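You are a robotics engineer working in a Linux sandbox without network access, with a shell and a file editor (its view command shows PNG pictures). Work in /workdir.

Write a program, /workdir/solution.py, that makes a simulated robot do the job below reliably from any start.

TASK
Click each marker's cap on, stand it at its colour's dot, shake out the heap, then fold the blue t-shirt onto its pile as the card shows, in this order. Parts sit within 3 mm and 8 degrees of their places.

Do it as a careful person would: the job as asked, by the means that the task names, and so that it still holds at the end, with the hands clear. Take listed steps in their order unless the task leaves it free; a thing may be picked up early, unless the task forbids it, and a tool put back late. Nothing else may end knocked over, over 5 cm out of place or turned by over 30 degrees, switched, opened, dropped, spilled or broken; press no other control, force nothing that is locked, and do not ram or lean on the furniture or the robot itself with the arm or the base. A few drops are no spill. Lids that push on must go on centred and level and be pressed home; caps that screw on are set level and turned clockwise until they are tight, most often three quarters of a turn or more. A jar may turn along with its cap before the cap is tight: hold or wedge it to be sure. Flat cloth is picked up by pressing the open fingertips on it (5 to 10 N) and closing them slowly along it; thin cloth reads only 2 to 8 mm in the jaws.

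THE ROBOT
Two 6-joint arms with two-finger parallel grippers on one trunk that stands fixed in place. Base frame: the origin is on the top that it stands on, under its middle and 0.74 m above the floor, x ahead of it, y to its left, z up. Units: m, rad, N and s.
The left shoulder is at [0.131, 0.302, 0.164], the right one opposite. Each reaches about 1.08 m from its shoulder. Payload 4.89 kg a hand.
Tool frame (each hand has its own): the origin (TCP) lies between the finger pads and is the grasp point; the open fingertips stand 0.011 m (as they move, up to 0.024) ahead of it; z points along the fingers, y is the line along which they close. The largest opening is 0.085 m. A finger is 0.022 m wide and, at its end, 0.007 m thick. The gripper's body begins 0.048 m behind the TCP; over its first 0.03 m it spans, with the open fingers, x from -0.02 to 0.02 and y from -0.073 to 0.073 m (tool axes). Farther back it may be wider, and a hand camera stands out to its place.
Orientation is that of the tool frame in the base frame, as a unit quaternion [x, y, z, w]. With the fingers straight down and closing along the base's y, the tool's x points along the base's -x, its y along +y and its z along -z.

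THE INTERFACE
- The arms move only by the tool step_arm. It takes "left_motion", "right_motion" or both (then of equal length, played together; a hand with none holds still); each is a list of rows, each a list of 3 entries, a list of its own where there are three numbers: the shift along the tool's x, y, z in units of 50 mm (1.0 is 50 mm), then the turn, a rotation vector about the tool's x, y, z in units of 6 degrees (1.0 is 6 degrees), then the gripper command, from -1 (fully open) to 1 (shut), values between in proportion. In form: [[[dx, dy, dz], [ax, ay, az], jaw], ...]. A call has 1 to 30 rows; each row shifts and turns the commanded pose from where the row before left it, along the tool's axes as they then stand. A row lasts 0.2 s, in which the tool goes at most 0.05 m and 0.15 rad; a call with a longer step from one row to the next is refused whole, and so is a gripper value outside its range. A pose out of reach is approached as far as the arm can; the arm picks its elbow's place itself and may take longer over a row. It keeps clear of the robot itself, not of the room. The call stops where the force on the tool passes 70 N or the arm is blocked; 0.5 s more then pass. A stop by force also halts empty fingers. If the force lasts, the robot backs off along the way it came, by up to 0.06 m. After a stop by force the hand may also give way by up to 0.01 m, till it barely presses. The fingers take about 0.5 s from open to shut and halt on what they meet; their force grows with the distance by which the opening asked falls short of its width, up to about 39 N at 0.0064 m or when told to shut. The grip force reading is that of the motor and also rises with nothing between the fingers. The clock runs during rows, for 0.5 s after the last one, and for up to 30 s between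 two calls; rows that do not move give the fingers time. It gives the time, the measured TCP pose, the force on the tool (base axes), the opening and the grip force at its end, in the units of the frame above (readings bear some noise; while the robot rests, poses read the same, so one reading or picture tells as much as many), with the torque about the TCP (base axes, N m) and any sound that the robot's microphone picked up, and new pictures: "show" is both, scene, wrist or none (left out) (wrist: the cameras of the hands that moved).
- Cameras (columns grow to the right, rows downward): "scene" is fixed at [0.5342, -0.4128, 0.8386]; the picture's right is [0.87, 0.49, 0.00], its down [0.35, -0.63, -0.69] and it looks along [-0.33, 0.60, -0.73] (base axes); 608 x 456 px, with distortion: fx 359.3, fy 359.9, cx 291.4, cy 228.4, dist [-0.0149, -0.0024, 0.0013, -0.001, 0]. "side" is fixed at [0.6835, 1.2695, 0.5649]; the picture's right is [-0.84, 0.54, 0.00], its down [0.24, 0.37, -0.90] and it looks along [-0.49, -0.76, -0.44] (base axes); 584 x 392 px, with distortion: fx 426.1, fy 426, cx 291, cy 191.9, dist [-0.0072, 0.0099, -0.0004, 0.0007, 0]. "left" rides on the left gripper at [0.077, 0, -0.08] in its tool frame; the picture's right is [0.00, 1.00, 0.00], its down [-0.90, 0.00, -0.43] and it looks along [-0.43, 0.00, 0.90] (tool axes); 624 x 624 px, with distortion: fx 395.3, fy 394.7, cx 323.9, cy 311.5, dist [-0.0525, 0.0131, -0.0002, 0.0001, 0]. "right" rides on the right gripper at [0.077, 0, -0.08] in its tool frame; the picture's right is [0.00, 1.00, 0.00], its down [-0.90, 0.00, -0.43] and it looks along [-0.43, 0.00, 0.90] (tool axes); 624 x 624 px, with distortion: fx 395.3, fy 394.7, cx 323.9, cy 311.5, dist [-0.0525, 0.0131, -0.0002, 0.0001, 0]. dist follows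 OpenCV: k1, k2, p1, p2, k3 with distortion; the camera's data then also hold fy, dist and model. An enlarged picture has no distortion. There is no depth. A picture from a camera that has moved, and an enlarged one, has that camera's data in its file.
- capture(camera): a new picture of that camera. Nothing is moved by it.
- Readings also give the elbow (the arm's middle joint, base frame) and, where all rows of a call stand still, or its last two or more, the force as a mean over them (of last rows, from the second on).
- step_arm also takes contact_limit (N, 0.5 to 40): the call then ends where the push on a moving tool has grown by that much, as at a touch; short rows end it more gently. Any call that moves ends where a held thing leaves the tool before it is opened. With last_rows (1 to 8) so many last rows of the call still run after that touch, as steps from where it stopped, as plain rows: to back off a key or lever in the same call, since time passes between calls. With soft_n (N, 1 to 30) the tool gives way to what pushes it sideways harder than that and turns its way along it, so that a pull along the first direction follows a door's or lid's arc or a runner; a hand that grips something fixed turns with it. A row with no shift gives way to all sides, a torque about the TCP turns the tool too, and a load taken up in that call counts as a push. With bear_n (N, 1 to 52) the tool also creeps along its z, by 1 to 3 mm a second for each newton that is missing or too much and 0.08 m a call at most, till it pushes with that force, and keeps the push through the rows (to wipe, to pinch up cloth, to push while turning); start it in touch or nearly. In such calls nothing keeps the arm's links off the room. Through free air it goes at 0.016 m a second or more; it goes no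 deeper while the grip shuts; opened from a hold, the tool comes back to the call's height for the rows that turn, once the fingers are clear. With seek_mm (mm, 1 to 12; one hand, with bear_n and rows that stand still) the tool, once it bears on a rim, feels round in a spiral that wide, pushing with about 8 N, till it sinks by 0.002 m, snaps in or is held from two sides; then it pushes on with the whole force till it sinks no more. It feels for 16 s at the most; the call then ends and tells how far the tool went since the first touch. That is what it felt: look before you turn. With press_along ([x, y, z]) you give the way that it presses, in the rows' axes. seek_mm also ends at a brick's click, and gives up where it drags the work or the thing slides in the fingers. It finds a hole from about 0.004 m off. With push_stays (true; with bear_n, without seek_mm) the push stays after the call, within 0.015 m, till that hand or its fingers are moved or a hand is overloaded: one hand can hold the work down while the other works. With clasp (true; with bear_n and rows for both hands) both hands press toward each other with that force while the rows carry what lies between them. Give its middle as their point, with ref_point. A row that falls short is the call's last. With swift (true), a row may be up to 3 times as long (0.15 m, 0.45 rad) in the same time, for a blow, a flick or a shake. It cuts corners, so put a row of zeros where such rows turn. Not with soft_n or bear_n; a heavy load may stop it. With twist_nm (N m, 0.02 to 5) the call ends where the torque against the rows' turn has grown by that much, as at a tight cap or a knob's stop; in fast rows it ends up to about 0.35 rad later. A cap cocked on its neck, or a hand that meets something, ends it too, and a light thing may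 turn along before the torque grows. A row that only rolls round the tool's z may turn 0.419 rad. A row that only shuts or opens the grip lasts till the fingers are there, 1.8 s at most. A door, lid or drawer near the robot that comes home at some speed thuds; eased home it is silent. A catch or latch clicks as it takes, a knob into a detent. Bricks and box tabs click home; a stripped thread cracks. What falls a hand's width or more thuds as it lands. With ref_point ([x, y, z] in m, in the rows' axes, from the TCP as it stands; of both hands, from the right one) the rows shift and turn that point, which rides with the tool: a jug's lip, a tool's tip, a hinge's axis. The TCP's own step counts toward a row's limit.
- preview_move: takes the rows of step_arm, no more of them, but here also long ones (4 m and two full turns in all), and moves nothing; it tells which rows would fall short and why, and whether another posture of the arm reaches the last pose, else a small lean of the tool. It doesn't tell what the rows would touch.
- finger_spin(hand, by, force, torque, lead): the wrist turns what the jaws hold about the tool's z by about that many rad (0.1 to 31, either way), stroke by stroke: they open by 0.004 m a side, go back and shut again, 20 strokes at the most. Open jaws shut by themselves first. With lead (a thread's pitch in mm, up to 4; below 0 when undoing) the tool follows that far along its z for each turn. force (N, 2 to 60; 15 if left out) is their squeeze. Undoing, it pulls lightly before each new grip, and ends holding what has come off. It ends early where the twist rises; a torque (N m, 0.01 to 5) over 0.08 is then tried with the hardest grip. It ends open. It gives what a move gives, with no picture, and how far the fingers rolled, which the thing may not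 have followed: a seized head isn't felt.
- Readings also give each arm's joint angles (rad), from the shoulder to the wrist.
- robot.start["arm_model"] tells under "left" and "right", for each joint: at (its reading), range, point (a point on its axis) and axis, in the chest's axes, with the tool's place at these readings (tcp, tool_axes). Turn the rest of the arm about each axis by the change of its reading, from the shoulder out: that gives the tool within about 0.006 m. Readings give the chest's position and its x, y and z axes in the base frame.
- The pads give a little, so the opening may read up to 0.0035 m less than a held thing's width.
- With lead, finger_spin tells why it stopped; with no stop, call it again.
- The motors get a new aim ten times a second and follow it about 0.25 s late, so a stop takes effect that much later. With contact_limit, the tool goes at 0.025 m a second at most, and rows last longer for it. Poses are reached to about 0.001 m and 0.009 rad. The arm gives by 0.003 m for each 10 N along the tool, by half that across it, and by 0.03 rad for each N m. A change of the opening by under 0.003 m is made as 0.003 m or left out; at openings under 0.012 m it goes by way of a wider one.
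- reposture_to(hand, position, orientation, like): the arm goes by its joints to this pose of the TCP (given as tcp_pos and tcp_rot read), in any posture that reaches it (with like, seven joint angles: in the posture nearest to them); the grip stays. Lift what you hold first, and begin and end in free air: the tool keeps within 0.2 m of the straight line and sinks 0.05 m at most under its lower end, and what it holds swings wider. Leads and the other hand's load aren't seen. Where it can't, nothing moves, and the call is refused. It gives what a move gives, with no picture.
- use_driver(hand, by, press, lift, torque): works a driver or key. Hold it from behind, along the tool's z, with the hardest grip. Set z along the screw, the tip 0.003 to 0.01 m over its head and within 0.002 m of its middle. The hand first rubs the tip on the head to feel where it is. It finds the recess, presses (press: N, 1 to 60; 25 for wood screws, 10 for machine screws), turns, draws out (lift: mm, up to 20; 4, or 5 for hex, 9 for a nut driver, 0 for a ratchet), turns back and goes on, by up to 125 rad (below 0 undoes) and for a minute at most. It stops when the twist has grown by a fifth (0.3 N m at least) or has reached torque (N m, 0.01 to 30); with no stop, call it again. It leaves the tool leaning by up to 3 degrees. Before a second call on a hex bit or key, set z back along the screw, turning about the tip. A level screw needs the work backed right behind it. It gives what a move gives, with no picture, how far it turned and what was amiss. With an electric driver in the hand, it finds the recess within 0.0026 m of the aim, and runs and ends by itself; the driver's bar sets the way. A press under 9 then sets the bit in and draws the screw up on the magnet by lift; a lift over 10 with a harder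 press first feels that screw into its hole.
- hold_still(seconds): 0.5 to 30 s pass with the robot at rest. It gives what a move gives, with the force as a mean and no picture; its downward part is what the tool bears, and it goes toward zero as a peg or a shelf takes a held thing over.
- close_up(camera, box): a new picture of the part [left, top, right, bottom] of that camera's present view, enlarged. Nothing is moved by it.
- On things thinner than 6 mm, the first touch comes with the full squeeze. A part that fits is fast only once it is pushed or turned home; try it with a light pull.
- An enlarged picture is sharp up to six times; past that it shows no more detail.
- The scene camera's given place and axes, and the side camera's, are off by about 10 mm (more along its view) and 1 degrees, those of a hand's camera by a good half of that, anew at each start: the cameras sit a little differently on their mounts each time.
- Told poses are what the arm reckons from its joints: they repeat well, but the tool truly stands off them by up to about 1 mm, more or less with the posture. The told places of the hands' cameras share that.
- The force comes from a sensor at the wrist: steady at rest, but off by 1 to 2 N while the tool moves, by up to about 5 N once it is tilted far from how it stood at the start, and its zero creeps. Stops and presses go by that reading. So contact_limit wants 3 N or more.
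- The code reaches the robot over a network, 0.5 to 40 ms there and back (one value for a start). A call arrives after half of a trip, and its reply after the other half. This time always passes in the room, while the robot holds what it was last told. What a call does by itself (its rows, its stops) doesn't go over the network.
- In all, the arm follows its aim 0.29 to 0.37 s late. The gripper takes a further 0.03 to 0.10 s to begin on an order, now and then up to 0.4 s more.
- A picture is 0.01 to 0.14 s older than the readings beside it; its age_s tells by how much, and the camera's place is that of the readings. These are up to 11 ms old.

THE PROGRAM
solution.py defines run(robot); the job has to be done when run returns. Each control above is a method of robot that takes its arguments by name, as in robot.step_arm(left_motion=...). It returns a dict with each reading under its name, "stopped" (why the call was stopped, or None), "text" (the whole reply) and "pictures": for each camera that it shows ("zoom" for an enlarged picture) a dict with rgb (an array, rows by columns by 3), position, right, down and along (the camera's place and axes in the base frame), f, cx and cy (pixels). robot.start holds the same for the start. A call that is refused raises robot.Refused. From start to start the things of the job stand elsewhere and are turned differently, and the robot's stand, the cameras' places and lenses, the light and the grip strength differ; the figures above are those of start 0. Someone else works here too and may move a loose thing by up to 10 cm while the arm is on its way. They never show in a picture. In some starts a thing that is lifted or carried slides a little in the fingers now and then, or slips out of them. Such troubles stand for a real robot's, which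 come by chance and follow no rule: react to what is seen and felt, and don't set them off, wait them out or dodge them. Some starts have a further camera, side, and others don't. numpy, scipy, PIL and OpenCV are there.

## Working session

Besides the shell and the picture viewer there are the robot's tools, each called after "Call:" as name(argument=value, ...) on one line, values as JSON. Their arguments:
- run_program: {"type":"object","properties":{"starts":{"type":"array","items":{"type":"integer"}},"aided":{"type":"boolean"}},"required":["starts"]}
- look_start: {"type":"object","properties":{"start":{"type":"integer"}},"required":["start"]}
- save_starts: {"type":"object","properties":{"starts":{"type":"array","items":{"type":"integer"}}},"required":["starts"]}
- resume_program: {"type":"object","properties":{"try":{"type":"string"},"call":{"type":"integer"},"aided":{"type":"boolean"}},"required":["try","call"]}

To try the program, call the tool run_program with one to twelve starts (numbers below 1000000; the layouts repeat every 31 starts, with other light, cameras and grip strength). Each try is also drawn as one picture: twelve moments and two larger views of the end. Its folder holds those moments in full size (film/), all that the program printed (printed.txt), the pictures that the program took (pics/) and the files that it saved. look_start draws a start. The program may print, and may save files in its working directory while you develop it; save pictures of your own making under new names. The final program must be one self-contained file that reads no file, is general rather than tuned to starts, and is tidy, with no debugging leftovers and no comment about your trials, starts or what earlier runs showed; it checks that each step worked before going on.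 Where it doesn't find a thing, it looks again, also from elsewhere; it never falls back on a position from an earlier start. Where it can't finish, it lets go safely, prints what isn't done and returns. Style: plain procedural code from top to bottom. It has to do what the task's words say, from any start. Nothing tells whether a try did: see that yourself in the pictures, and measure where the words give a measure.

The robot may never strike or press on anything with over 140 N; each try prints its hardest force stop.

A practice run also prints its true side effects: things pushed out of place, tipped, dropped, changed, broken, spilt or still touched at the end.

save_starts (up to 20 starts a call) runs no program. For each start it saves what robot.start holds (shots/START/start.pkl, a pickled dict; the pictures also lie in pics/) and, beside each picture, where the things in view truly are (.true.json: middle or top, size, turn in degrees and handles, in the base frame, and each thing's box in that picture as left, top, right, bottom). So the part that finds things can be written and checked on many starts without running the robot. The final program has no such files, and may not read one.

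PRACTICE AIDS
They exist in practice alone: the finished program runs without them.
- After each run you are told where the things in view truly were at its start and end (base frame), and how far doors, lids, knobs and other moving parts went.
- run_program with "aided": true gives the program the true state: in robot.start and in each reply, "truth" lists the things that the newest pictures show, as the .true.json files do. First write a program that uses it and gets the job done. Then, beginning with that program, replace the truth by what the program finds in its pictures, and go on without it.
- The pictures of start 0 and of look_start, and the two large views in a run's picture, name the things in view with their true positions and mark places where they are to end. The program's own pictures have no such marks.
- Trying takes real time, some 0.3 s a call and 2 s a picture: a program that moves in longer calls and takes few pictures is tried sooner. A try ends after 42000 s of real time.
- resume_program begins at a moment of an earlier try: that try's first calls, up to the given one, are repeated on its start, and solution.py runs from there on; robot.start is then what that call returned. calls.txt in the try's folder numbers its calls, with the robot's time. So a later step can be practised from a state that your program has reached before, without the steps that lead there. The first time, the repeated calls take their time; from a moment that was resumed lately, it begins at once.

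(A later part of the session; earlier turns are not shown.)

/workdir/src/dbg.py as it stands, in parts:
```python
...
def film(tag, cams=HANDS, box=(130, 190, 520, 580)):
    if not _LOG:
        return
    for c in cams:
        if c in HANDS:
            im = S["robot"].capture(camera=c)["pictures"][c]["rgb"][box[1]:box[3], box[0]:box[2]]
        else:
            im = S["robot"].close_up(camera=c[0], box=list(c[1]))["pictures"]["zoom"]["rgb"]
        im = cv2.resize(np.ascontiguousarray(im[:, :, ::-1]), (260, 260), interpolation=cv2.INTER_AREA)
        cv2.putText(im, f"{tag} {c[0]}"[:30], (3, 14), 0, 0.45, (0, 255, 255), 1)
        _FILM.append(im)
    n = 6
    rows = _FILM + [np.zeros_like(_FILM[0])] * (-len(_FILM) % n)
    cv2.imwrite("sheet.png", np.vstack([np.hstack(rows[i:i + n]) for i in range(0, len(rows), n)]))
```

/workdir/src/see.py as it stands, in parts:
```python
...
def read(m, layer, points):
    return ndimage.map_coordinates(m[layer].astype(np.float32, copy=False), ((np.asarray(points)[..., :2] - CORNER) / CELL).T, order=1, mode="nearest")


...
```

Call:
run_program(starts=[0,1,2,3,8,9,14,7], aided=true)

```text
start 0: the program ran to its end; ended at 36 s after 25 calls; force stops 0; side effects: class tee is still touched; picture: runs/021_start0/film.png
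truly, at the start (base frame, m): red marker middle [0.34, -0.121, 0.017], turned 105.0 degrees; yellow marker middle [0.45, -0.121, 0.017], turned 105.0 degrees; green marker middle [0.285, -0.121, 0.017], turned 105.0 degrees; purple marker middle [0.395, -0.121, 0.017], turned 105.0 degrees; red marker cap middle [0.172, -0.002, 0.019], turned 171.0 degrees; yellow marker cap middle [0.1, -0.115, 0.019], turned -92.0 degrees; green marker cap middle [0.25, -0.17, 0.019], turned -82.0 degrees; purple marker cap middle [0.097, -0.161, 0.019], turned 22.0 degrees; blue t-shirt middle [0.051, 0.949, -0.005], its own corners (two of the hem, then the upper outer ends) [[0.031, 0.87, -0.038], [0.028, 0.948, -0.039], [0.151, 0.946, -0.039], [-0.032, 0.903, -0.037]], the middle of its top edge [0.12, 1.029, -0.038], 17% lying open; folded blue t-shirt middle [0.35, 0.081, 0.04], turned 91.0 degrees; folded blue t-shirt middle [0.342, 0.076, 0.019], turned 89.0 degrees; class board middle [0.285, -0.002, 0.011], turned 90.0 degrees
truly, at the end (base frame, m): red marker middle [0.34, -0.121, 0.017], turned 105.0 degrees; yellow marker middle [0.45, -0.121, 0.017], turned 105.0 degrees; green marker middle [0.285, -0.121, 0.017], turned 105.0 degrees; purple marker middle [0.395, -0.121, 0.017], turned 105.0 degrees; red marker cap middle [0.172, -0.002, 0.019], turned 171.0 degrees; yellow marker cap middle [0.1, -0.115, 0.019], turned -92.0 degrees; green marker cap middle [0.25, -0.17, 0.019], turned -82.0 degrees; purple marker cap middle [0.097, -0.161, 0.019], turned 22.0 degrees; blue t-shirt middle [0.05, 0.948, -0.006], its own corners (two of the hem, then the upper outer ends) [[0.031, 0.87, -0.038], [0.028, 0.948, -0.039], [0.151, 0.946, -0.039], [-0.032,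 0.903, -0.04]], the middle of its top edge [0.12, 1.029, -0.038], 17% lying open; folded blue t-shirt middle [0.35, 0.081, 0.04], turned 91.0 degrees; rag middle [0.099, 1.164, -0.015], its own corners [[0.035, 1.141, -0.032], [0.099, 1.082, -0.021], [0.046, 1.125, 0.019], [0.112, 1.276, -0.039]], 21% lying open; folded blue t-shirt middle [0.342, 0.076, 0.019], turned 89.0 degrees; class board middle [0.285, -0.002, 0.011], turned 90.0 degrees; mailer leaflet middle [0.046, 1.112, -0.222], turned 89.0 degrees; marker block middle [0.127, 0.108, 0.029], turned 90.0 degrees

start 1: the program ran to its end; ended at 37 s after 25 calls; force stops 0; side effects: class tee is still touched; picture: runs/021_start1/film.png
truly, at the start (base frame, m): red marker middle [0.34, -0.121, 0.017], turned 104.0 degrees; yellow marker middle [0.45, -0.121, 0.017], turned 104.0 degrees; green marker middle [0.285, -0.121, 0.017], turned 104.0 degrees; purple marker middle [0.395, -0.121, 0.017], turned 104.0 degrees; red marker cap middle [0.175, -0.004, 0.018], turned 82.0 degrees; yellow marker cap middle [0.137, -0.036, 0.018], turned -166.0 degrees; green marker cap middle [0.228, -0.165, 0.019], turned 161.0 degrees; purple marker cap middle [0.03, -0.103, 0.01], turned -60.0 degrees; blue t-shirt middle [0.052, 0.956, -0.005], its own corners (two of the hem, then the upper outer ends) [[0.037, 0.877, -0.038], [0.029, 0.954, -0.039], [0.152, 0.96, -0.039], [-0.028, 0.905, -0.037]], the middle of its top edge [0.116, 1.041, -0.038], 17% lying open; folded blue t-shirt middle [0.35, 0.081, 0.04], turned 91.0 degrees; folded blue t-shirt middle [0.342, 0.076, 0.019], turned 89.0 degrees; class board middle [0.285, -0.002, 0.011], turned 90.0 degrees
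truly, at the end (base frame, m): red marker middle [0.34, -0.121, 0.017], turned 104.0 degrees; yellow marker middle [0.45, -0.121, 0.017], turned 104.0 degrees; green marker middle [0.285, -0.121, 0.017], turned 104.0 degrees; purple marker middle [0.395, -0.121, 0.017], turned 104.0 degrees; red marker cap middle [0.175, -0.004, 0.018], turned 82.0 degrees; yellow marker cap middle [0.137, -0.036, 0.018], turned -166.0 degrees; green marker cap middle [0.228, -0.165, 0.019], turned 161.0 degrees; purple marker cap middle [0.03, -0.103, 0.01], turned -60.0 degrees; blue t-shirt middle [0.05, 0.957, -0.009], its own corners (two of the hem, then the upper outer ends) [[0.037, 0.877, -0.038], [0.03, 0.954, -0.039], [0.152, 0.96, -0.039], [-0.028, 0.906, -0.039]], the middle of its top edge [0.116, 1.041, -0.038], 17% lying open; rag middle [0.099, 1.164, -0.015], its own corners [[0.035, 1.141, -0.032], [0.099, 1.082, -0.021], [0.046, 1.125, 0.019], [0.112, 1.276, -0.039]], 21% lying open; folded blue t-shirt middle [0.35, 0.081, 0.04], turned 91.0 degrees; folded blue t-shirt middle [0.342, 0.076, 0.019], turned 89.0 degrees; mailer leaflet middle [0.045, 1.084, -0.222], turned 89.0 degrees; class board middle [0.285, -0.002, 0.011], turned 90.0 degrees; marker block middle [0.127, 0.108, 0.029], turned 90.0 degrees

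start 2: the program ran to its end; ended at 36 s after 25 calls; force stops 0; side effects: class tee is still touched; picture: runs/021_start2/film.png
truly, at the start (base frame, m): red marker middle [0.39, -0.071, 0.017], turned 105.0 degrees; yellow marker middle [0.5, -0.071, 0.017], turned 105.0 degrees; green marker middle [0.335, -0.071, 0.017], turned 105.0 degrees; purple marker middle [0.445, -0.071, 0.017], turned 105.0 degrees; red marker cap middle [0.225, 0.04, 0.019], turned -49.0 degrees; yellow marker cap middle [0.143, 0.018, 0.019], turned 164.0 degrees; green marker cap middle [0.289, -0.096, 0.019], turned 138.0 degrees; purple marker cap middle [0.189, -0.084, 0.019], turned 59.0 degrees; blue t-shirt middle [0.11, 1.012, -0.005], its own corners (two of the hem, then the upper outer ends) [[0.102, 0.932, -0.038], [0.088, 1.009, -0.039], [0.21, 1.023, -0.039], [0.034, 0.956, -0.037]], the middle of its top edge [0.168, 1.102, -0.038], 17% lying open; folded blue t-shirt middle [0.4, 0.131, 0.04], turned 91.0 degrees; folded blue t-shirt middle [0.392, 0.126, 0.019], turned 89.0 degrees; class board middle [0.335, 0.048, 0.011], turned 90.0 degrees; marker block middle [0.177, 0.158, 0.029], turned 90.0 degrees
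truly, at the end (base frame, m): red marker middle [0.39, -0.071, 0.017], turned 105.0 degrees; yellow marker middle [0.5, -0.071, 0.017], turned 105.0 degrees; green marker middle [0.335, -0.071, 0.017], turned 105.0 degrees; purple marker middle [0.445, -0.071, 0.017], turned 105.0 degrees; red marker cap middle [0.225, 0.04, 0.019], turned -49.0 degrees; yellow marker cap middle [0.143, 0.018, 0.019], turned 164.0 degrees; green marker cap middle [0.289, -0.096, 0.019], turned 138.0 degrees; purple marker cap middle [0.189, -0.084, 0.019], turned 59.0 degrees; blue t-shirt middle [0.108, 1.013, -0.01], its own corners (two of the hem, then the upper outer ends) [[0.102, 0.932, -0.038], [0.088, 1.009, -0.039], [0.21, 1.023, -0.039], [0.034, 0.956, -0.038]], the middle of its top edge [0.168, 1.102, -0.038], 17% lying open; rag middle [0.149, 1.214, -0.015], its own corners [[0.085, 1.191, -0.032], [0.149, 1.132, -0.021], [0.096, 1.175, 0.019], [0.162, 1.326, -0.039]], 21% lying open; folded blue t-shirt middle [0.4, 0.131, 0.04], turned 91.0 degrees; folded blue t-shirt middle [0.392, 0.126, 0.019], turned 89.0 degrees; class board middle [0.335, 0.048, 0.011], turned 90.0 degrees; marker block middle [0.177, 0.158, 0.029], turned 90.0 degrees

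start 3: the program ran to its end; ended at 35 s after 25 calls; force stops 0; side effects: class tee is still touched; picture: runs/021_start3/film.png
truly, at the start (base frame, m): red marker middle [0.39, -0.071, 0.017], turned 105.0 degrees; yellow marker middle [0.5, -0.071, 0.017], turned 105.0 degrees; green marker middle [0.335, -0.071, 0.017], turned 105.0 degrees; purple marker middle [0.445, -0.071, 0.017], turned 105.0 degrees; red marker cap middle [0.29, -0.063, 0.019], turned -131.0 degrees; yellow marker cap middle [0.179, 0.037, 0.019], turned 109.0 degrees; green marker cap middle [0.26, -0.102, 0.03], turned -90.0 degrees; purple marker cap middle [0.242, -0.14, 0.019], turned -8.0 degrees; blue t-shirt middle [0.071, 1.006, -0.005], its own corners (two of the hem, then the upper outer ends) [[0.058, 0.926, -0.038], [0.048, 1.004, -0.039], [0.171, 1.011, -0.039], [-0.008, 0.954, -0.037]], the middle of its top edge [0.133, 1.092, -0.038], 17% lying open; folded blue t-shirt middle [0.4, 0.131, 0.04], turned 91.0 degrees; folded blue t-shirt middle [0.392, 0.126, 0.019], turned 89.0 degrees; class board middle [0.335, 0.048, 0.011], turned 90.0 degrees; marker block middle [0.177, 0.158, 0.029], turned 90.0 degrees
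truly, at the end (base frame, m): red marker middle [0.39, -0.071, 0.017], turned 105.0 degrees; yellow marker middle [0.5, -0.071, 0.017], turned 105.0 degrees; green marker middle [0.335, -0.071, 0.017], turned 105.0 degrees; purple marker middle [0.445, -0.071, 0.017], turned 105.0 degrees; red marker cap middle [0.29, -0.063, 0.019], turned -131.0 degrees; yellow marker cap middle [0.179, 0.037, 0.019], turned 109.0 degrees; green marker cap middle [0.26, -0.102, 0.03], turned -90.0 degrees; purple marker cap middle [0.242, -0.14, 0.019], turned -8.0 degrees; blue t-shirt middle [0.067, 1.01, -0.013], its own corners (two of the hem, then the upper outer ends) [[0.058, 0.926, -0.038], [0.048, 1.004, -0.039], [0.171, 1.011, -0.039], [-0.008, 0.954, -0.037]], the middle of its top edge [0.132, 1.092, -0.038], 17% lying open; rag middle [0.149, 1.214, -0.015], its own corners [[0.085, 1.191, -0.032], [0.149, 1.132, -0.021], [0.096, 1.175, 0.019], [0.162, 1.326, -0.039]], 21% lying open; folded blue t-shirt middle [0.4, 0.131, 0.04], turned 91.0 degrees; mailer leaflet middle [0.101, 1.126, -0.222], turned 85.0 degrees; folded blue t-shirt middle [0.392, 0.126, 0.019], turned 89.0 degrees; class board middle [0.335, 0.048, 0.011], turned 90.0 degrees; paint leaflet middle [-0.133, 1.165, -0.222], turned 90.0 degrees; marker block middle [0.177, 0.158, 0.029], turned 90.0 degrees

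start 8: the program ran to its end; ended at 33 s after 21 calls; force stops 0; side effects: class tee is still touched; picture: runs/021_start8/film.png
truly, at the start (base frame, m): red marker middle [0.34, -0.021, 0.017], turned 104.0 degrees; yellow marker middle [0.45, -0.021, 0.017], turned 104.0 degrees; green marker middle [0.285, -0.021, 0.017], turned 104.0 degrees; purple marker middle [0.395, -0.021, 0.017], turned 104.0 degrees; red marker cap middle [0.195, -0.006, 0.019], turned 179.0 degrees; yellow marker cap middle [0.107, 0.014, 0.019], turned -2.0 degrees; green marker cap middle [0.231, -0.048, 0.019], turned 180.0 degrees; purple marker cap middle [0.062, -0.045, 0.01], turned 178.0 degrees; blue t-shirt middle [-0.023, 1.049, -0.005], its own corners (two of the hem, then the upper outer ends) [[-0.032, 0.969, -0.038], [-0.046, 1.046, -0.039], [0.077, 1.06, -0.039], [-0.099, 0.993, -0.037]], the middle of its top edge [0.035, 1.139, -0.038], 17% lying open; folded blue t-shirt middle [0.35, 0.181, 0.04], turned 91.0 degrees; folded blue t-shirt middle [0.342, 0.176, 0.019], turned 89.0 degrees; class board middle [0.285, 0.098, 0.011], turned 90.0 degrees; marker block middle [0.127, 0.208, 0.029], turned 90.0 degrees
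truly, at the end (base frame, m): red marker middle [0.34, -0.021, 0.017], turned 104.0 degrees; yellow marker middle [0.45, -0.021, 0.017], turned 104.0 degrees; green marker middle [0.285, -0.021, 0.017], turned 104.0 degrees; purple marker middle [0.395, -0.021, 0.017], turned 104.0 degrees; red marker cap middle [0.195, -0.006, 0.019], turned 179.0 degrees; yellow marker cap middle [0.107, 0.014, 0.019], turned -2.0 degrees; green marker cap middle [0.231, -0.048, 0.019], turned 180.0 degrees; purple marker cap middle [0.062, -0.045, 0.01], turned 178.0 degrees; blue t-shirt middle [-0.023, 1.049, -0.006], its own corners (two of the hem, then the upper outer ends) [[-0.032, 0.969, -0.038], [-0.046, 1.046, -0.039], [0.077, 1.06, -0.039], [-0.099, 0.993, -0.04]], the middle of its top edge [0.035, 1.139, -0.038], 17% lying open; folded blue t-shirt middle [0.35, 0.181, 0.04], turned 91.0 degrees; folded blue t-shirt middle [0.342, 0.176, 0.019], turned 89.0 degrees; class board middle [0.285, 0.098, 0.011], turned 90.0 degrees; rag middle [0.099, 1.264, -0.015], its own corners [[0.035, 1.241, -0.032], [0.098, 1.182, -0.021], [0.045, 1.225, 0.019], [0.112, 1.376, -0.039]], 21% lying open; marker block middle [0.127, 0.208, 0.029], turned 90.0 degrees

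start 9: the program ran to its end; ended at 33 s after 23 calls; force stops 0; side effects: class tee is still touched; picture: runs/021_start9/film.png
truly, at the start (base frame, m): red marker middle [0.34, -0.021, 0.017], turned 104.0 degrees; yellow marker middle [0.45, -0.021, 0.017], turned 104.0 degrees; green marker middle [0.285, -0.021, 0.017], turned 104.0 degrees; purple marker middle [0.395, -0.021, 0.017], turned 104.0 degrees; red marker cap middle [0.183, -0.016, 0.018], turned -169.0 degrees; yellow marker cap middle [0.026, 0.076, 0.01], turned -1.0 degrees; green marker cap middle [0.237, -0.048, 0.018], turned 147.0 degrees; purple marker cap middle [0.092, -0.055, 0.018], turned 51.0 degrees; blue t-shirt middle [-0.003, 1.051, -0.005], its own corners (two of the hem, then the upper outer ends) [[-0.005, 0.971, -0.038], [-0.026, 1.046, -0.039], [0.095, 1.071, -0.039], [-0.074, 0.989, -0.037]], the middle of its top edge [0.046, 1.146, -0.038], 17% lying open; folded blue t-shirt middle [0.35, 0.181, 0.04], turned 91.0 degrees; folded blue t-shirt middle [0.342, 0.176, 0.019], turned 89.0 degrees; class board middle [0.285, 0.098, 0.011], turned 90.0 degrees; marker block middle [0.127, 0.208, 0.029], turned 90.0 degrees
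truly, at the end (base frame, m): red marker middle [0.34, -0.021, 0.017], turned 104.0 degrees; yellow marker middle [0.45, -0.021, 0.017], turned 104.0 degrees; green marker middle [0.285, -0.021, 0.017], turned 104.0 degrees; purple marker middle [0.395, -0.021, 0.017], turned 104.0 degrees; red marker cap middle [0.183, -0.016, 0.018], turned -169.0 degrees; yellow marker cap middle [0.026, 0.076, 0.01], turned -1.0 degrees; green marker cap middle [0.237, -0.048, 0.018], turned 147.0 degrees; purple marker cap middle [0.092, -0.055, 0.018], turned 51.0 degrees; blue t-shirt middle [-0.01, 1.053, -0.011], its own corners (two of the hem, then the upper outer ends) [[-0.005, 0.969, -0.038], [-0.023, 1.046, -0.038], [0.095, 1.071, -0.039], [-0.074, 0.989, -0.038]], the middle of its top edge [0.045, 1.146, -0.038], 17% lying open; rag middle [0.099, 1.264, -0.015], its own corners [[0.035, 1.241, -0.032], [0.099, 1.182, -0.021], [0.046, 1.225, 0.019], [0.112, 1.376, -0.039]], 21% lying open; folded blue t-shirt middle [0.35, 0.181, 0.04], turned 91.0 degrees; folded blue t-shirt middle [0.342, 0.176, 0.019], turned 89.0 degrees; class board middle [0.285, 0.098, 0.011], turned 90.0 degrees; mailer leaflet middle [0.054, 1.212, -0.222], turned 88.0 degrees; marker block middle [0.127, 0.208, 0.029], turned 90.0 degrees

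start 14: the program ran to its end; ended at 39 s after 25 calls; force stops 0; side effects: class tee is still touched; picture: runs/021_start14/film.png
truly, at the start (base frame, m): red marker middle [0.34, -0.221, 0.017], turned 105.0 degrees; yellow marker middle [0.45, -0.221, 0.017], turned 105.0 degrees; green marker middle [0.285, -0.221, 0.017], turned 105.0 degrees; purple marker middle [0.395, -0.221, 0.017], turned 105.0 degrees; red marker cap middle [0.21, -0.182, 0.03], turned -90.0 degrees; yellow marker cap middle [0.149, -0.137, 0.019], turned 156.0 degrees; green marker cap middle [0.192, -0.266, 0.019], turned 11.0 degrees; purple marker cap middle [0.176, -0.231, 0.019], turned -56.0 degrees; blue t-shirt middle [-0.017, 0.86, -0.005], its own corners (two of the hem, then the upper outer ends) [[-0.024, 0.78, -0.038], [-0.04, 0.857, -0.039], [0.082, 0.873, -0.039], [-0.092, 0.803, -0.037]], the middle of its top edge [0.039, 0.95, -0.038], 17% lying open; folded blue t-shirt middle [0.35, -0.019, 0.04], turned 91.0 degrees; folded blue t-shirt middle [0.342, -0.024, 0.019], turned 89.0 degrees; class board middle [0.285, -0.102, 0.011], turned 90.0 degrees; marker block middle [0.127, 0.008, 0.029], turned 90.0 degrees
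truly, at the end (base frame, m): red marker middle [0.34, -0.221, 0.017], turned 105.0 degrees; yellow marker middle [0.45, -0.221, 0.017], turned 105.0 degrees; green marker middle [0.285, -0.221, 0.017], turned 105.0 degrees; purple marker middle [0.395, -0.221, 0.017], turned 105.0 degrees; red marker cap middle [0.21, -0.182, 0.03], turned -90.0 degrees; yellow marker cap middle [0.149, -0.137, 0.019], turned 156.0 degrees; green marker cap middle [0.192, -0.266, 0.019], turned 11.0 degrees; purple marker cap middle [0.176, -0.231, 0.019], turned -56.0 degrees; blue t-shirt middle [-0.028, 0.865, -0.019], its own corners (two of the hem, then the upper outer ends) [[-0.026, 0.777, -0.038], [-0.039, 0.863, -0.038], [0.082, 0.873, -0.039], [-0.098, 0.805, -0.039]], the middle of its top edge [0.033, 0.958, -0.038], 18% lying open; rag middle [0.099, 1.064, -0.015], its own corners [[0.035, 1.041, -0.032], [0.098, 0.982, -0.021], [0.045, 1.025, 0.019], [0.112, 1.176, -0.039]], 21% lying open; folded blue t-shirt middle [0.35, -0.019, 0.04], turned 91.0 degrees; folded blue t-shirt middle [0.342, -0.024, 0.019], turned 89.0 degrees; mailer leaflet middle [0.061, 0.953, -0.222], turned 90.0 degrees; class board middle [0.285, -0.102, 0.011], turned 90.0 degrees; marker block middle [0.127, 0.008, 0.029], turned 90.0 degrees

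start 7: the program ran to its end; ended at 39 s after 25 calls; force stops 0; side effects: class tee is still touched; picture: runs/021_start7/film.png
truly, at the start (base frame, m): red marker middle [0.34, -0.121, 0.017], turned 105.0 degrees; yellow marker middle [0.45, -0.121, 0.017], turned 105.0 degrees; green marker middle [0.285, -0.121, 0.017], turned 105.0 degrees; purple marker middle [0.395, -0.121, 0.017], turned 105.0 degrees; red marker cap middle [0.171, -0.009, 0.019], turned 131.0 degrees; yellow marker cap middle [0.152, -0.053, 0.019], turned 152.0 degrees; green marker cap middle [0.177, -0.137, 0.019], turned -172.0 degrees; purple marker cap middle [0.119, -0.176, 0.019], turned -58.0 degrees; blue t-shirt middle [0.072, 0.946, -0.005], its own corners (two of the hem, then the upper outer ends) [[0.066, 0.865, -0.038], [0.049, 0.942, -0.039], [0.171, 0.96, -0.039], [-0.002, 0.887, -0.037]], the middle of its top edge [0.126, 1.037, -0.038], 17% lying open; folded blue t-shirt middle [0.35, 0.081, 0.04], turned 91.0 degrees; folded blue t-shirt middle [0.342, 0.076, 0.019], turned 89.0 degrees; class board middle [0.285, -0.002, 0.011], turned 90.0 degrees; marker block middle [0.127, 0.108, 0.029], turned 90.0 degrees
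truly, at the end (base frame, m): red marker middle [0.34, -0.121, 0.017], turned 105.0 degrees; yellow marker middle [0.45, -0.121, 0.017], turned 105.0 degrees; green marker middle [0.285, -0.121, 0.017], turned 105.0 degrees; purple marker middle [0.395, -0.121, 0.017], turned 105.0 degrees; red marker cap middle [0.171, -0.009, 0.019], turned 131.0 degrees; yellow marker cap middle [0.152, -0.053, 0.019], turned 152.0 degrees; green marker cap middle [0.177, -0.137, 0.019], turned -172.0 degrees; purple marker cap middle [0.119, -0.176, 0.019], turned -58.0 degrees; blue t-shirt middle [0.068, 0.95, -0.011], its own corners (two of the hem, then the upper outer ends) [[0.066, 0.865, -0.038], [0.05, 0.942, -0.039], [0.171, 0.96, -0.039], [-0.002, 0.887, -0.037]], the middle of its top edge [0.126, 1.038, -0.038], 17% lying open; rag middle [0.099, 1.164, -0.015], its own corners [[0.035, 1.141, -0.032], [0.099, 1.082, -0.021], [0.046, 1.125, 0.019], [0.112, 1.276, -0.039]], 21% lying open; mailer leaflet middle [0.037, 1.091, -0.222], turned 88.0 degrees; folded blue t-shirt middle [0.35, 0.081, 0.04], turned 91.0 degrees; folded blue t-shirt middle [0.342, 0.076, 0.019], turned 89.0 degrees; class board middle [0.285, -0.002, 0.011], turned 90.0 degrees; marker block middle [0.127, 0.108, 0.029], turned 90.0 degrees
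```

```bash
cd /workdir; for s in 0 3 8; do grep -v truth runs/021_start$s/log.txt | cut -c1-200 | tail -12; done
```

```text
  File "solution.py", line 1275, in shake_out
    follow(pinch(m, {"left": [spot, at(spot, 0.3), at((spot + tail) / 2 + 0.08 * X, 0.6), at(tail + 0.07 * way, 0.66)]}, width=0.03))
           ~~~~~^^^^^^^^^^^^^^^^^^^^^^^^^^^^^^^^^^^^^^^^^^^^^^^^^^^^^^^^^^^^^^^^^^^^^^^^^^^^^^^^^^^^^^^^^^^^^^^^^^^^^^^^^^^^^^^^^^^^
  File "solution.py", line 1064, in pinch
    say("pressed"); film("pressed", FILM & set(hands))
                    ~~~~^^^^^^^^^^^^^^^^^^^^^^^^^^^^^^
  File "solution.py", line 556, in film
    rows = _FILM + [np.zeros_like(_FILM[0])] * (-len(_FILM) % n)
                                  ~~~~~^^^
IndexError: list index out of range

[end] t=36.1 wall=64 | l [-0.039, 0.905, -0.012] F[2.3, -2.5, 14.2] w0.0304 | r [0.421, -0.06, 0.279] F[0.4, 0.3, 0.5] w0.0851
  File "solution.py", line 1275, in shake_out
    follow(pinch(m, {"left": [spot, at(spot, 0.3), at((spot + tail) / 2 + 0.08 * X, 0.6), at(tail + 0.07 * way, 0.66)]}, width=0.03))
           ~~~~~^^^^^^^^^^^^^^^^^^^^^^^^^^^^^^^^^^^^^^^^^^^^^^^^^^^^^^^^^^^^^^^^^^^^^^^^^^^^^^^^^^^^^^^^^^^^^^^^^^^^^^^^^^^^^^^^^^^^
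  File "solution.py", line 1064, in pinch
    say("pressed"); film("pressed", FILM & set(hands))
                    ~~~~^^^^^^^^^^^^^^^^^^^^^^^^^^^^^^
  File "solution.py", line 556, in film
    rows = _FILM + [np.zeros_like(_FILM[0])] * (-len(_FILM) % n)
                                  ~~~~~^^^
IndexError: list index out of range

[end] t=34.8 wall=91 | l [0.007, 1.058, -0.01] F[-1.0, -2.3, 19.5] w0.0313 | r [0.471, -0.01, 0.28] F[1.7, 0.7, 0.0] w0.0853
  File "solution.py", line 1275, in shake_out
    follow(pinch(m, {"left": [spot, at(spot, 0.3), at((spot + tail) / 2 + 0.08 * X, 0.6), at(tail + 0.07 * way, 0.66)]}, width=0.03))
           ~~~~~^^^^^^^^^^^^^^^^^^^^^^^^^^^^^^^^^^^^^^^^^^^^^^^^^^^^^^^^^^^^^^^^^^^^^^^^^^^^^^^^^^^^^^^^^^^^^^^^^^^^^^^^^^^^^^^^^^^^
  File "solution.py", line 1064, in pinch
    say("pressed"); film("pressed", FILM & set(hands))
                    ~~~~^^^^^^^^^^^^^^^^^^^^^^^^^^^^^^
  File "solution.py", line 556, in film
    rows = _FILM + [np.zeros_like(_FILM[0])] * (-len(_FILM) % n)
                                  ~~~~~^^^
IndexError: list index out of range

[end] t=32.6 wall=63 | l [-0.108, 1.008, -0.012] F[1.6, -2.4, 12.0] w0.0308 | r [0.421, 0.04, 0.28] F[0.1, 0.2, -0.1] w0.0851
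```

```bash
cd /workdir && sed -i 's/^    if not _LOG:\n        return/XX/' src/dbg.py && python - <<'E'
s=open('/workdir/src/dbg.py').read()
s=s.replace("    if not _LOG:\n        return\n    for c in cams:","    if not _LOG or not cams:\n        return\n    for c in sorted(cams, key=str):")
open('/workdir/src/dbg.py','w').write(s)
E
./mk.sh base.py kin.py cam.py dbg.py rods.py markers.py cloth.py see.py fold.py z3.py; grep -n "not cams" solution.py
```

```text
545:    if not _LOG or not cams:
```

Call:
run_program(starts=[0,9,2,7], aided=true)

```text
start 0: the program ran to its end; ended at 128 s after 63 calls; force stops 0; side effects: class tee is still touched; picture: runs/022_start0/film.png
truly, at the start (base frame, m): red marker middle [0.34, -0.121, 0.017], turned 105.0 degrees; yellow marker middle [0.45, -0.121, 0.017], turned 105.0 degrees; green marker middle [0.285, -0.121, 0.017], turned 105.0 degrees; purple marker middle [0.395, -0.121, 0.017], turned 105.0 degrees; red marker cap middle [0.172, -0.002, 0.019], turned 171.0 degrees; yellow marker cap middle [0.1, -0.115, 0.019], turned -92.0 degrees; green marker cap middle [0.25, -0.17, 0.019], turned -82.0 degrees; purple marker cap middle [0.097, -0.161, 0.019], turned 22.0 degrees; blue t-shirt middle [0.051, 0.949, -0.005], its own corners (two of the hem, then the upper outer ends) [[0.031, 0.87, -0.038], [0.028, 0.948, -0.039], [0.151, 0.946, -0.039], [-0.032, 0.903, -0.037]], the middle of its top edge [0.12, 1.029, -0.038], 17% lying open; folded blue t-shirt middle [0.35, 0.081, 0.04], turned 91.0 degrees; folded blue t-shirt middle [0.342, 0.076, 0.019], turned 89.0 degrees; class board middle [0.285, -0.002, 0.011], turned 90.0 degrees
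truly, at the end (base frame, m): red marker middle [0.34, -0.121, 0.017], turned 105.0 degrees; yellow marker middle [0.45, -0.121, 0.017], turned 105.0 degrees; green marker middle [0.285, -0.121, 0.017], turned 105.0 degrees; purple marker middle [0.395, -0.121, 0.017], turned 105.0 degrees; red marker cap middle [0.172, -0.002, 0.019], turned 171.0 degrees; yellow marker cap middle [0.1, -0.115, 0.019], turned -92.0 degrees; green marker cap middle [0.25, -0.17, 0.019], turned -82.0 degrees; purple marker cap middle [0.097, -0.161, 0.019], turned 22.0 degrees; blue t-shirt middle [0.262, 0.556, 0.004], its own corners (two of the hem, then the upper outer ends) [[0.482, 0.379, 0.003], [0.181, 0.297, 0.004], [-0.026, 0.645, 0.004], [0.511, 0.675, 0.006]], the middle of its top edge [0.235, 0.753, 0.002], 90% lying open; folded blue t-shirt middle [0.35, 0.081, 0.04], turned 91.0 degrees

start 9: the program ran to its end; ended at 82 s after 42 calls; force stops 0; side effects: class tee is still touched; picture: runs/022_start9/film.png
truly, at the start (base frame, m): red marker middle [0.34, -0.021, 0.017], turned 104.0 degrees; yellow marker middle [0.45, -0.021, 0.017], turned 104.0 degrees; green marker middle [0.285, -0.021, 0.017], turned 104.0 degrees; purple marker middle [0.395, -0.021, 0.017], turned 104.0 degrees; red marker cap middle [0.183, -0.016, 0.018], turned -169.0 degrees; yellow marker cap middle [0.026, 0.076, 0.01], turned -1.0 degrees; green marker cap middle [0.237, -0.048, 0.018], turned 147.0 degrees; purple marker cap middle [0.092, -0.055, 0.018], turned 51.0 degrees; blue t-shirt middle [-0.003, 1.051, -0.005], its own corners (two of the hem, then the upper outer ends) [[-0.005, 0.971, -0.038], [-0.026, 1.046, -0.039], [0.095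, 1.071, -0.039], [-0.074, 0.989, -0.037]], the middle of its top edge [0.046, 1.146, -0.038], 17% lying open; folded blue t-shirt middle [0.35, 0.181, 0.04], turned 91.0 degrees; folded blue t-shirt middle [0.342, 0.176, 0.019], turned 89.0 degrees; class board middle [0.285, 0.098, 0.011], turned 90.0 degrees; marker block middle [0.127, 0.208, 0.029], turned 90.0 degrees
truly, at the end (base frame, m): red marker middle [0.34, -0.021, 0.017], turned 104.0 degrees; yellow marker middle [0.45, -0.021, 0.017], turned 104.0 degrees; green marker middle [0.285, -0.021, 0.017], turned 104.0 degrees; purple marker middle [0.395, -0.021, 0.017], turned 104.0 degrees; red marker cap middle [0.183, -0.016, 0.018], turned -169.0 degrees; yellow marker cap middle [0.026, 0.076, 0.01], turned -1.0 degrees; green marker cap middle [0.237, -0.048, 0.018], turned 147.0 degrees; purple marker cap middle [0.092, -0.055, 0.018], turned 51.0 degrees; blue t-shirt middle [0.247, 0.604, 0.008], its own corners (two of the hem, then the upper outer ends) [[0.337, 0.508, 0.01], [0.428, 0.417, 0.002], [0.429, 0.723, 0.022], [0.08, 0.709, 0.003]], the middle of its top edge [0.175, 0.795, 0.002], 63% lying open; folded blue t-shirt middle [0.35, 0.181, 0.04], turned 91.0 degrees; folded blue t-shirt middle [0.342, 0.176, 0.019], turned 89.0 degrees; class board middle [0.285, 0.098, 0.011], turned 90.0 degrees; marker block middle [0.127, 0.208, 0.029], turned 90.0 degrees

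start 2: the program ran to its end; ended at 142 s after 64 calls; force stops 0; side effects: none; picture: runs/022_start2/film.png
truly, at the start (base frame, m): red marker middle [0.39, -0.071, 0.017], turned 105.0 degrees; yellow marker middle [0.5, -0.071, 0.017], turned 105.0 degrees; green marker middle [0.335, -0.071, 0.017], turned 105.0 degrees; purple marker middle [0.445, -0.071, 0.017], turned 105.0 degrees; red marker cap middle [0.225, 0.04, 0.019], turned -49.0 degrees; yellow marker cap middle [0.143, 0.018, 0.019], turned 164.0 degrees; green marker cap middle [0.289, -0.096, 0.019], turned 138.0 degrees; purple marker cap middle [0.189, -0.084, 0.019], turned 59.0 degrees; blue t-shirt middle [0.11, 1.012, -0.005], its own corners (two of the hem, then the upper outer ends) [[0.102, 0.932, -0.038], [0.088, 1.009, -0.039], [0.21, 1.023, -0.039], [0.034, 0.956, -0.037]], the middle of its top edge [0.168, 1.102, -0.038], 17% lying open; folded blue t-shirt middle [0.4, 0.131, 0.04], turned 91.0 degrees; folded blue t-shirt middle [0.392, 0.126, 0.019], turned 89.0 degrees; class board middle [0.335, 0.048, 0.011], turned 90.0 degrees; marker block middle [0.177, 0.158, 0.029], turned 90.0 degrees
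truly, at the end (base frame, m): red marker middle [0.39, -0.071, 0.017], turned 105.0 degrees; yellow marker middle [0.5, -0.071, 0.017], turned 105.0 degrees; green marker middle [0.335, -0.071, 0.017], turned 105.0 degrees; purple marker middle [0.445, -0.071, 0.017], turned 105.0 degrees; red marker cap middle [0.225, 0.04, 0.019], turned -49.0 degrees; yellow marker cap middle [0.143, 0.018, 0.019], turned 164.0 degrees; green marker cap middle [0.289, -0.096, 0.019], turned 138.0 degrees; purple marker cap middle [0.189, -0.084, 0.019], turned 59.0 degrees; blue t-shirt middle [0.292, 0.569, 0.004], its own corners (two of the hem, then the upper outer ends) [[0.475, 0.386, 0.002], [0.208, 0.309, 0.004], [0.008, 0.638, 0.004], [0.538, 0.702, 0.011]], the middle of its top edge [0.261, 0.767, 0.002], 89% lying open; folded blue t-shirt middle [0.4, 0.131, 0.04], turned 91.0 degrees; folded blue t-shirt middle [0.392, 0.126, 0.019], turned 89.0 degrees; marker block middle [0.177, 0.158, 0.029], turned 90.0 degrees

start 7: the program ran to its end; ended at 43 s after 27 calls; force stops 0; side effects: none; picture: runs/022_start7/film.png
truly, at the start (base frame, m): red marker middle [0.34, -0.121, 0.017], turned 105.0 degrees; yellow marker middle [0.45, -0.121, 0.017], turned 105.0 degrees; green marker middle [0.285, -0.121, 0.017], turned 105.0 degrees; purple marker middle [0.395, -0.121, 0.017], turned 105.0 degrees; red marker cap middle [0.171, -0.009, 0.019], turned 131.0 degrees; yellow marker cap middle [0.152, -0.053, 0.019], turned 152.0 degrees; green marker cap middle [0.177, -0.137, 0.019], turned -172.0 degrees; purple marker cap middle [0.119, -0.176, 0.019], turned -58.0 degrees; blue t-shirt middle [0.072, 0.946, -0.005], its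 own corners (two of the hem, then the upper outer ends) [[0.066, 0.865, -0.038], [0.049, 0.942, -0.039], [0.171, 0.96, -0.039], [-0.002, 0.887, -0.037]], the middle of its top edge [0.126, 1.037, -0.038], 17% lying open; folded blue t-shirt middle [0.35, 0.081, 0.04], turned 91.0 degrees; folded blue t-shirt middle [0.342, 0.076, 0.019], turned 89.0 degrees; class board middle [0.285, -0.002, 0.011], turned 90.0 degrees; marker block middle [0.127, 0.108, 0.029], turned 90.0 degrees
truly, at the end (base frame, m): red marker middle [0.34, -0.121, 0.017], turned 105.0 degrees; yellow marker middle [0.45, -0.121, 0.017], turned 105.0 degrees; green marker middle [0.285, -0.121, 0.017], turned 105.0 degrees; purple marker middle [0.395, -0.121, 0.017], turned 105.0 degrees; red marker cap middle [0.171, -0.009, 0.019], turned 131.0 degrees; yellow marker cap middle [0.152, -0.053, 0.019], turned 152.0 degrees; green marker cap middle [0.177, -0.137, 0.019], turned -172.0 degrees; purple marker cap middle [0.119, -0.176, 0.019], turned -58.0 degrees; blue t-shirt middle [0.069, 0.952, -0.011], its own corners (two of the hem, then the upper outer ends) [[0.066, 0.865, -0.038], [0.05, 0.942, -0.039], [0.172, 0.96, -0.039], [-0.004, 0.892, -0.037]], the middle of its top edge [0.128, 1.039, -0.038], 18% lying open; rag middle [0.099, 1.164, -0.015], its own corners [[0.035, 1.141, -0.032], [0.099, 1.082, -0.021], [0.046, 1.125, 0.019], [0.112, 1.276, -0.039]], 21% lying open; folded blue t-shirt middle [0.35, 0.081, 0.04], turned 91.0 degrees; folded blue t-shirt middle [0.342, 0.076, 0.019], turned 89.0 degrees; class board middle [0.285, -0.002, 0.011], turned 90.0 degrees; mailer leaflet middle [0.037, 1.091, -0.222], turned 88.0 degrees; marker block middle [0.127, 0.108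, 0.029], turned 90.0 degrees
```

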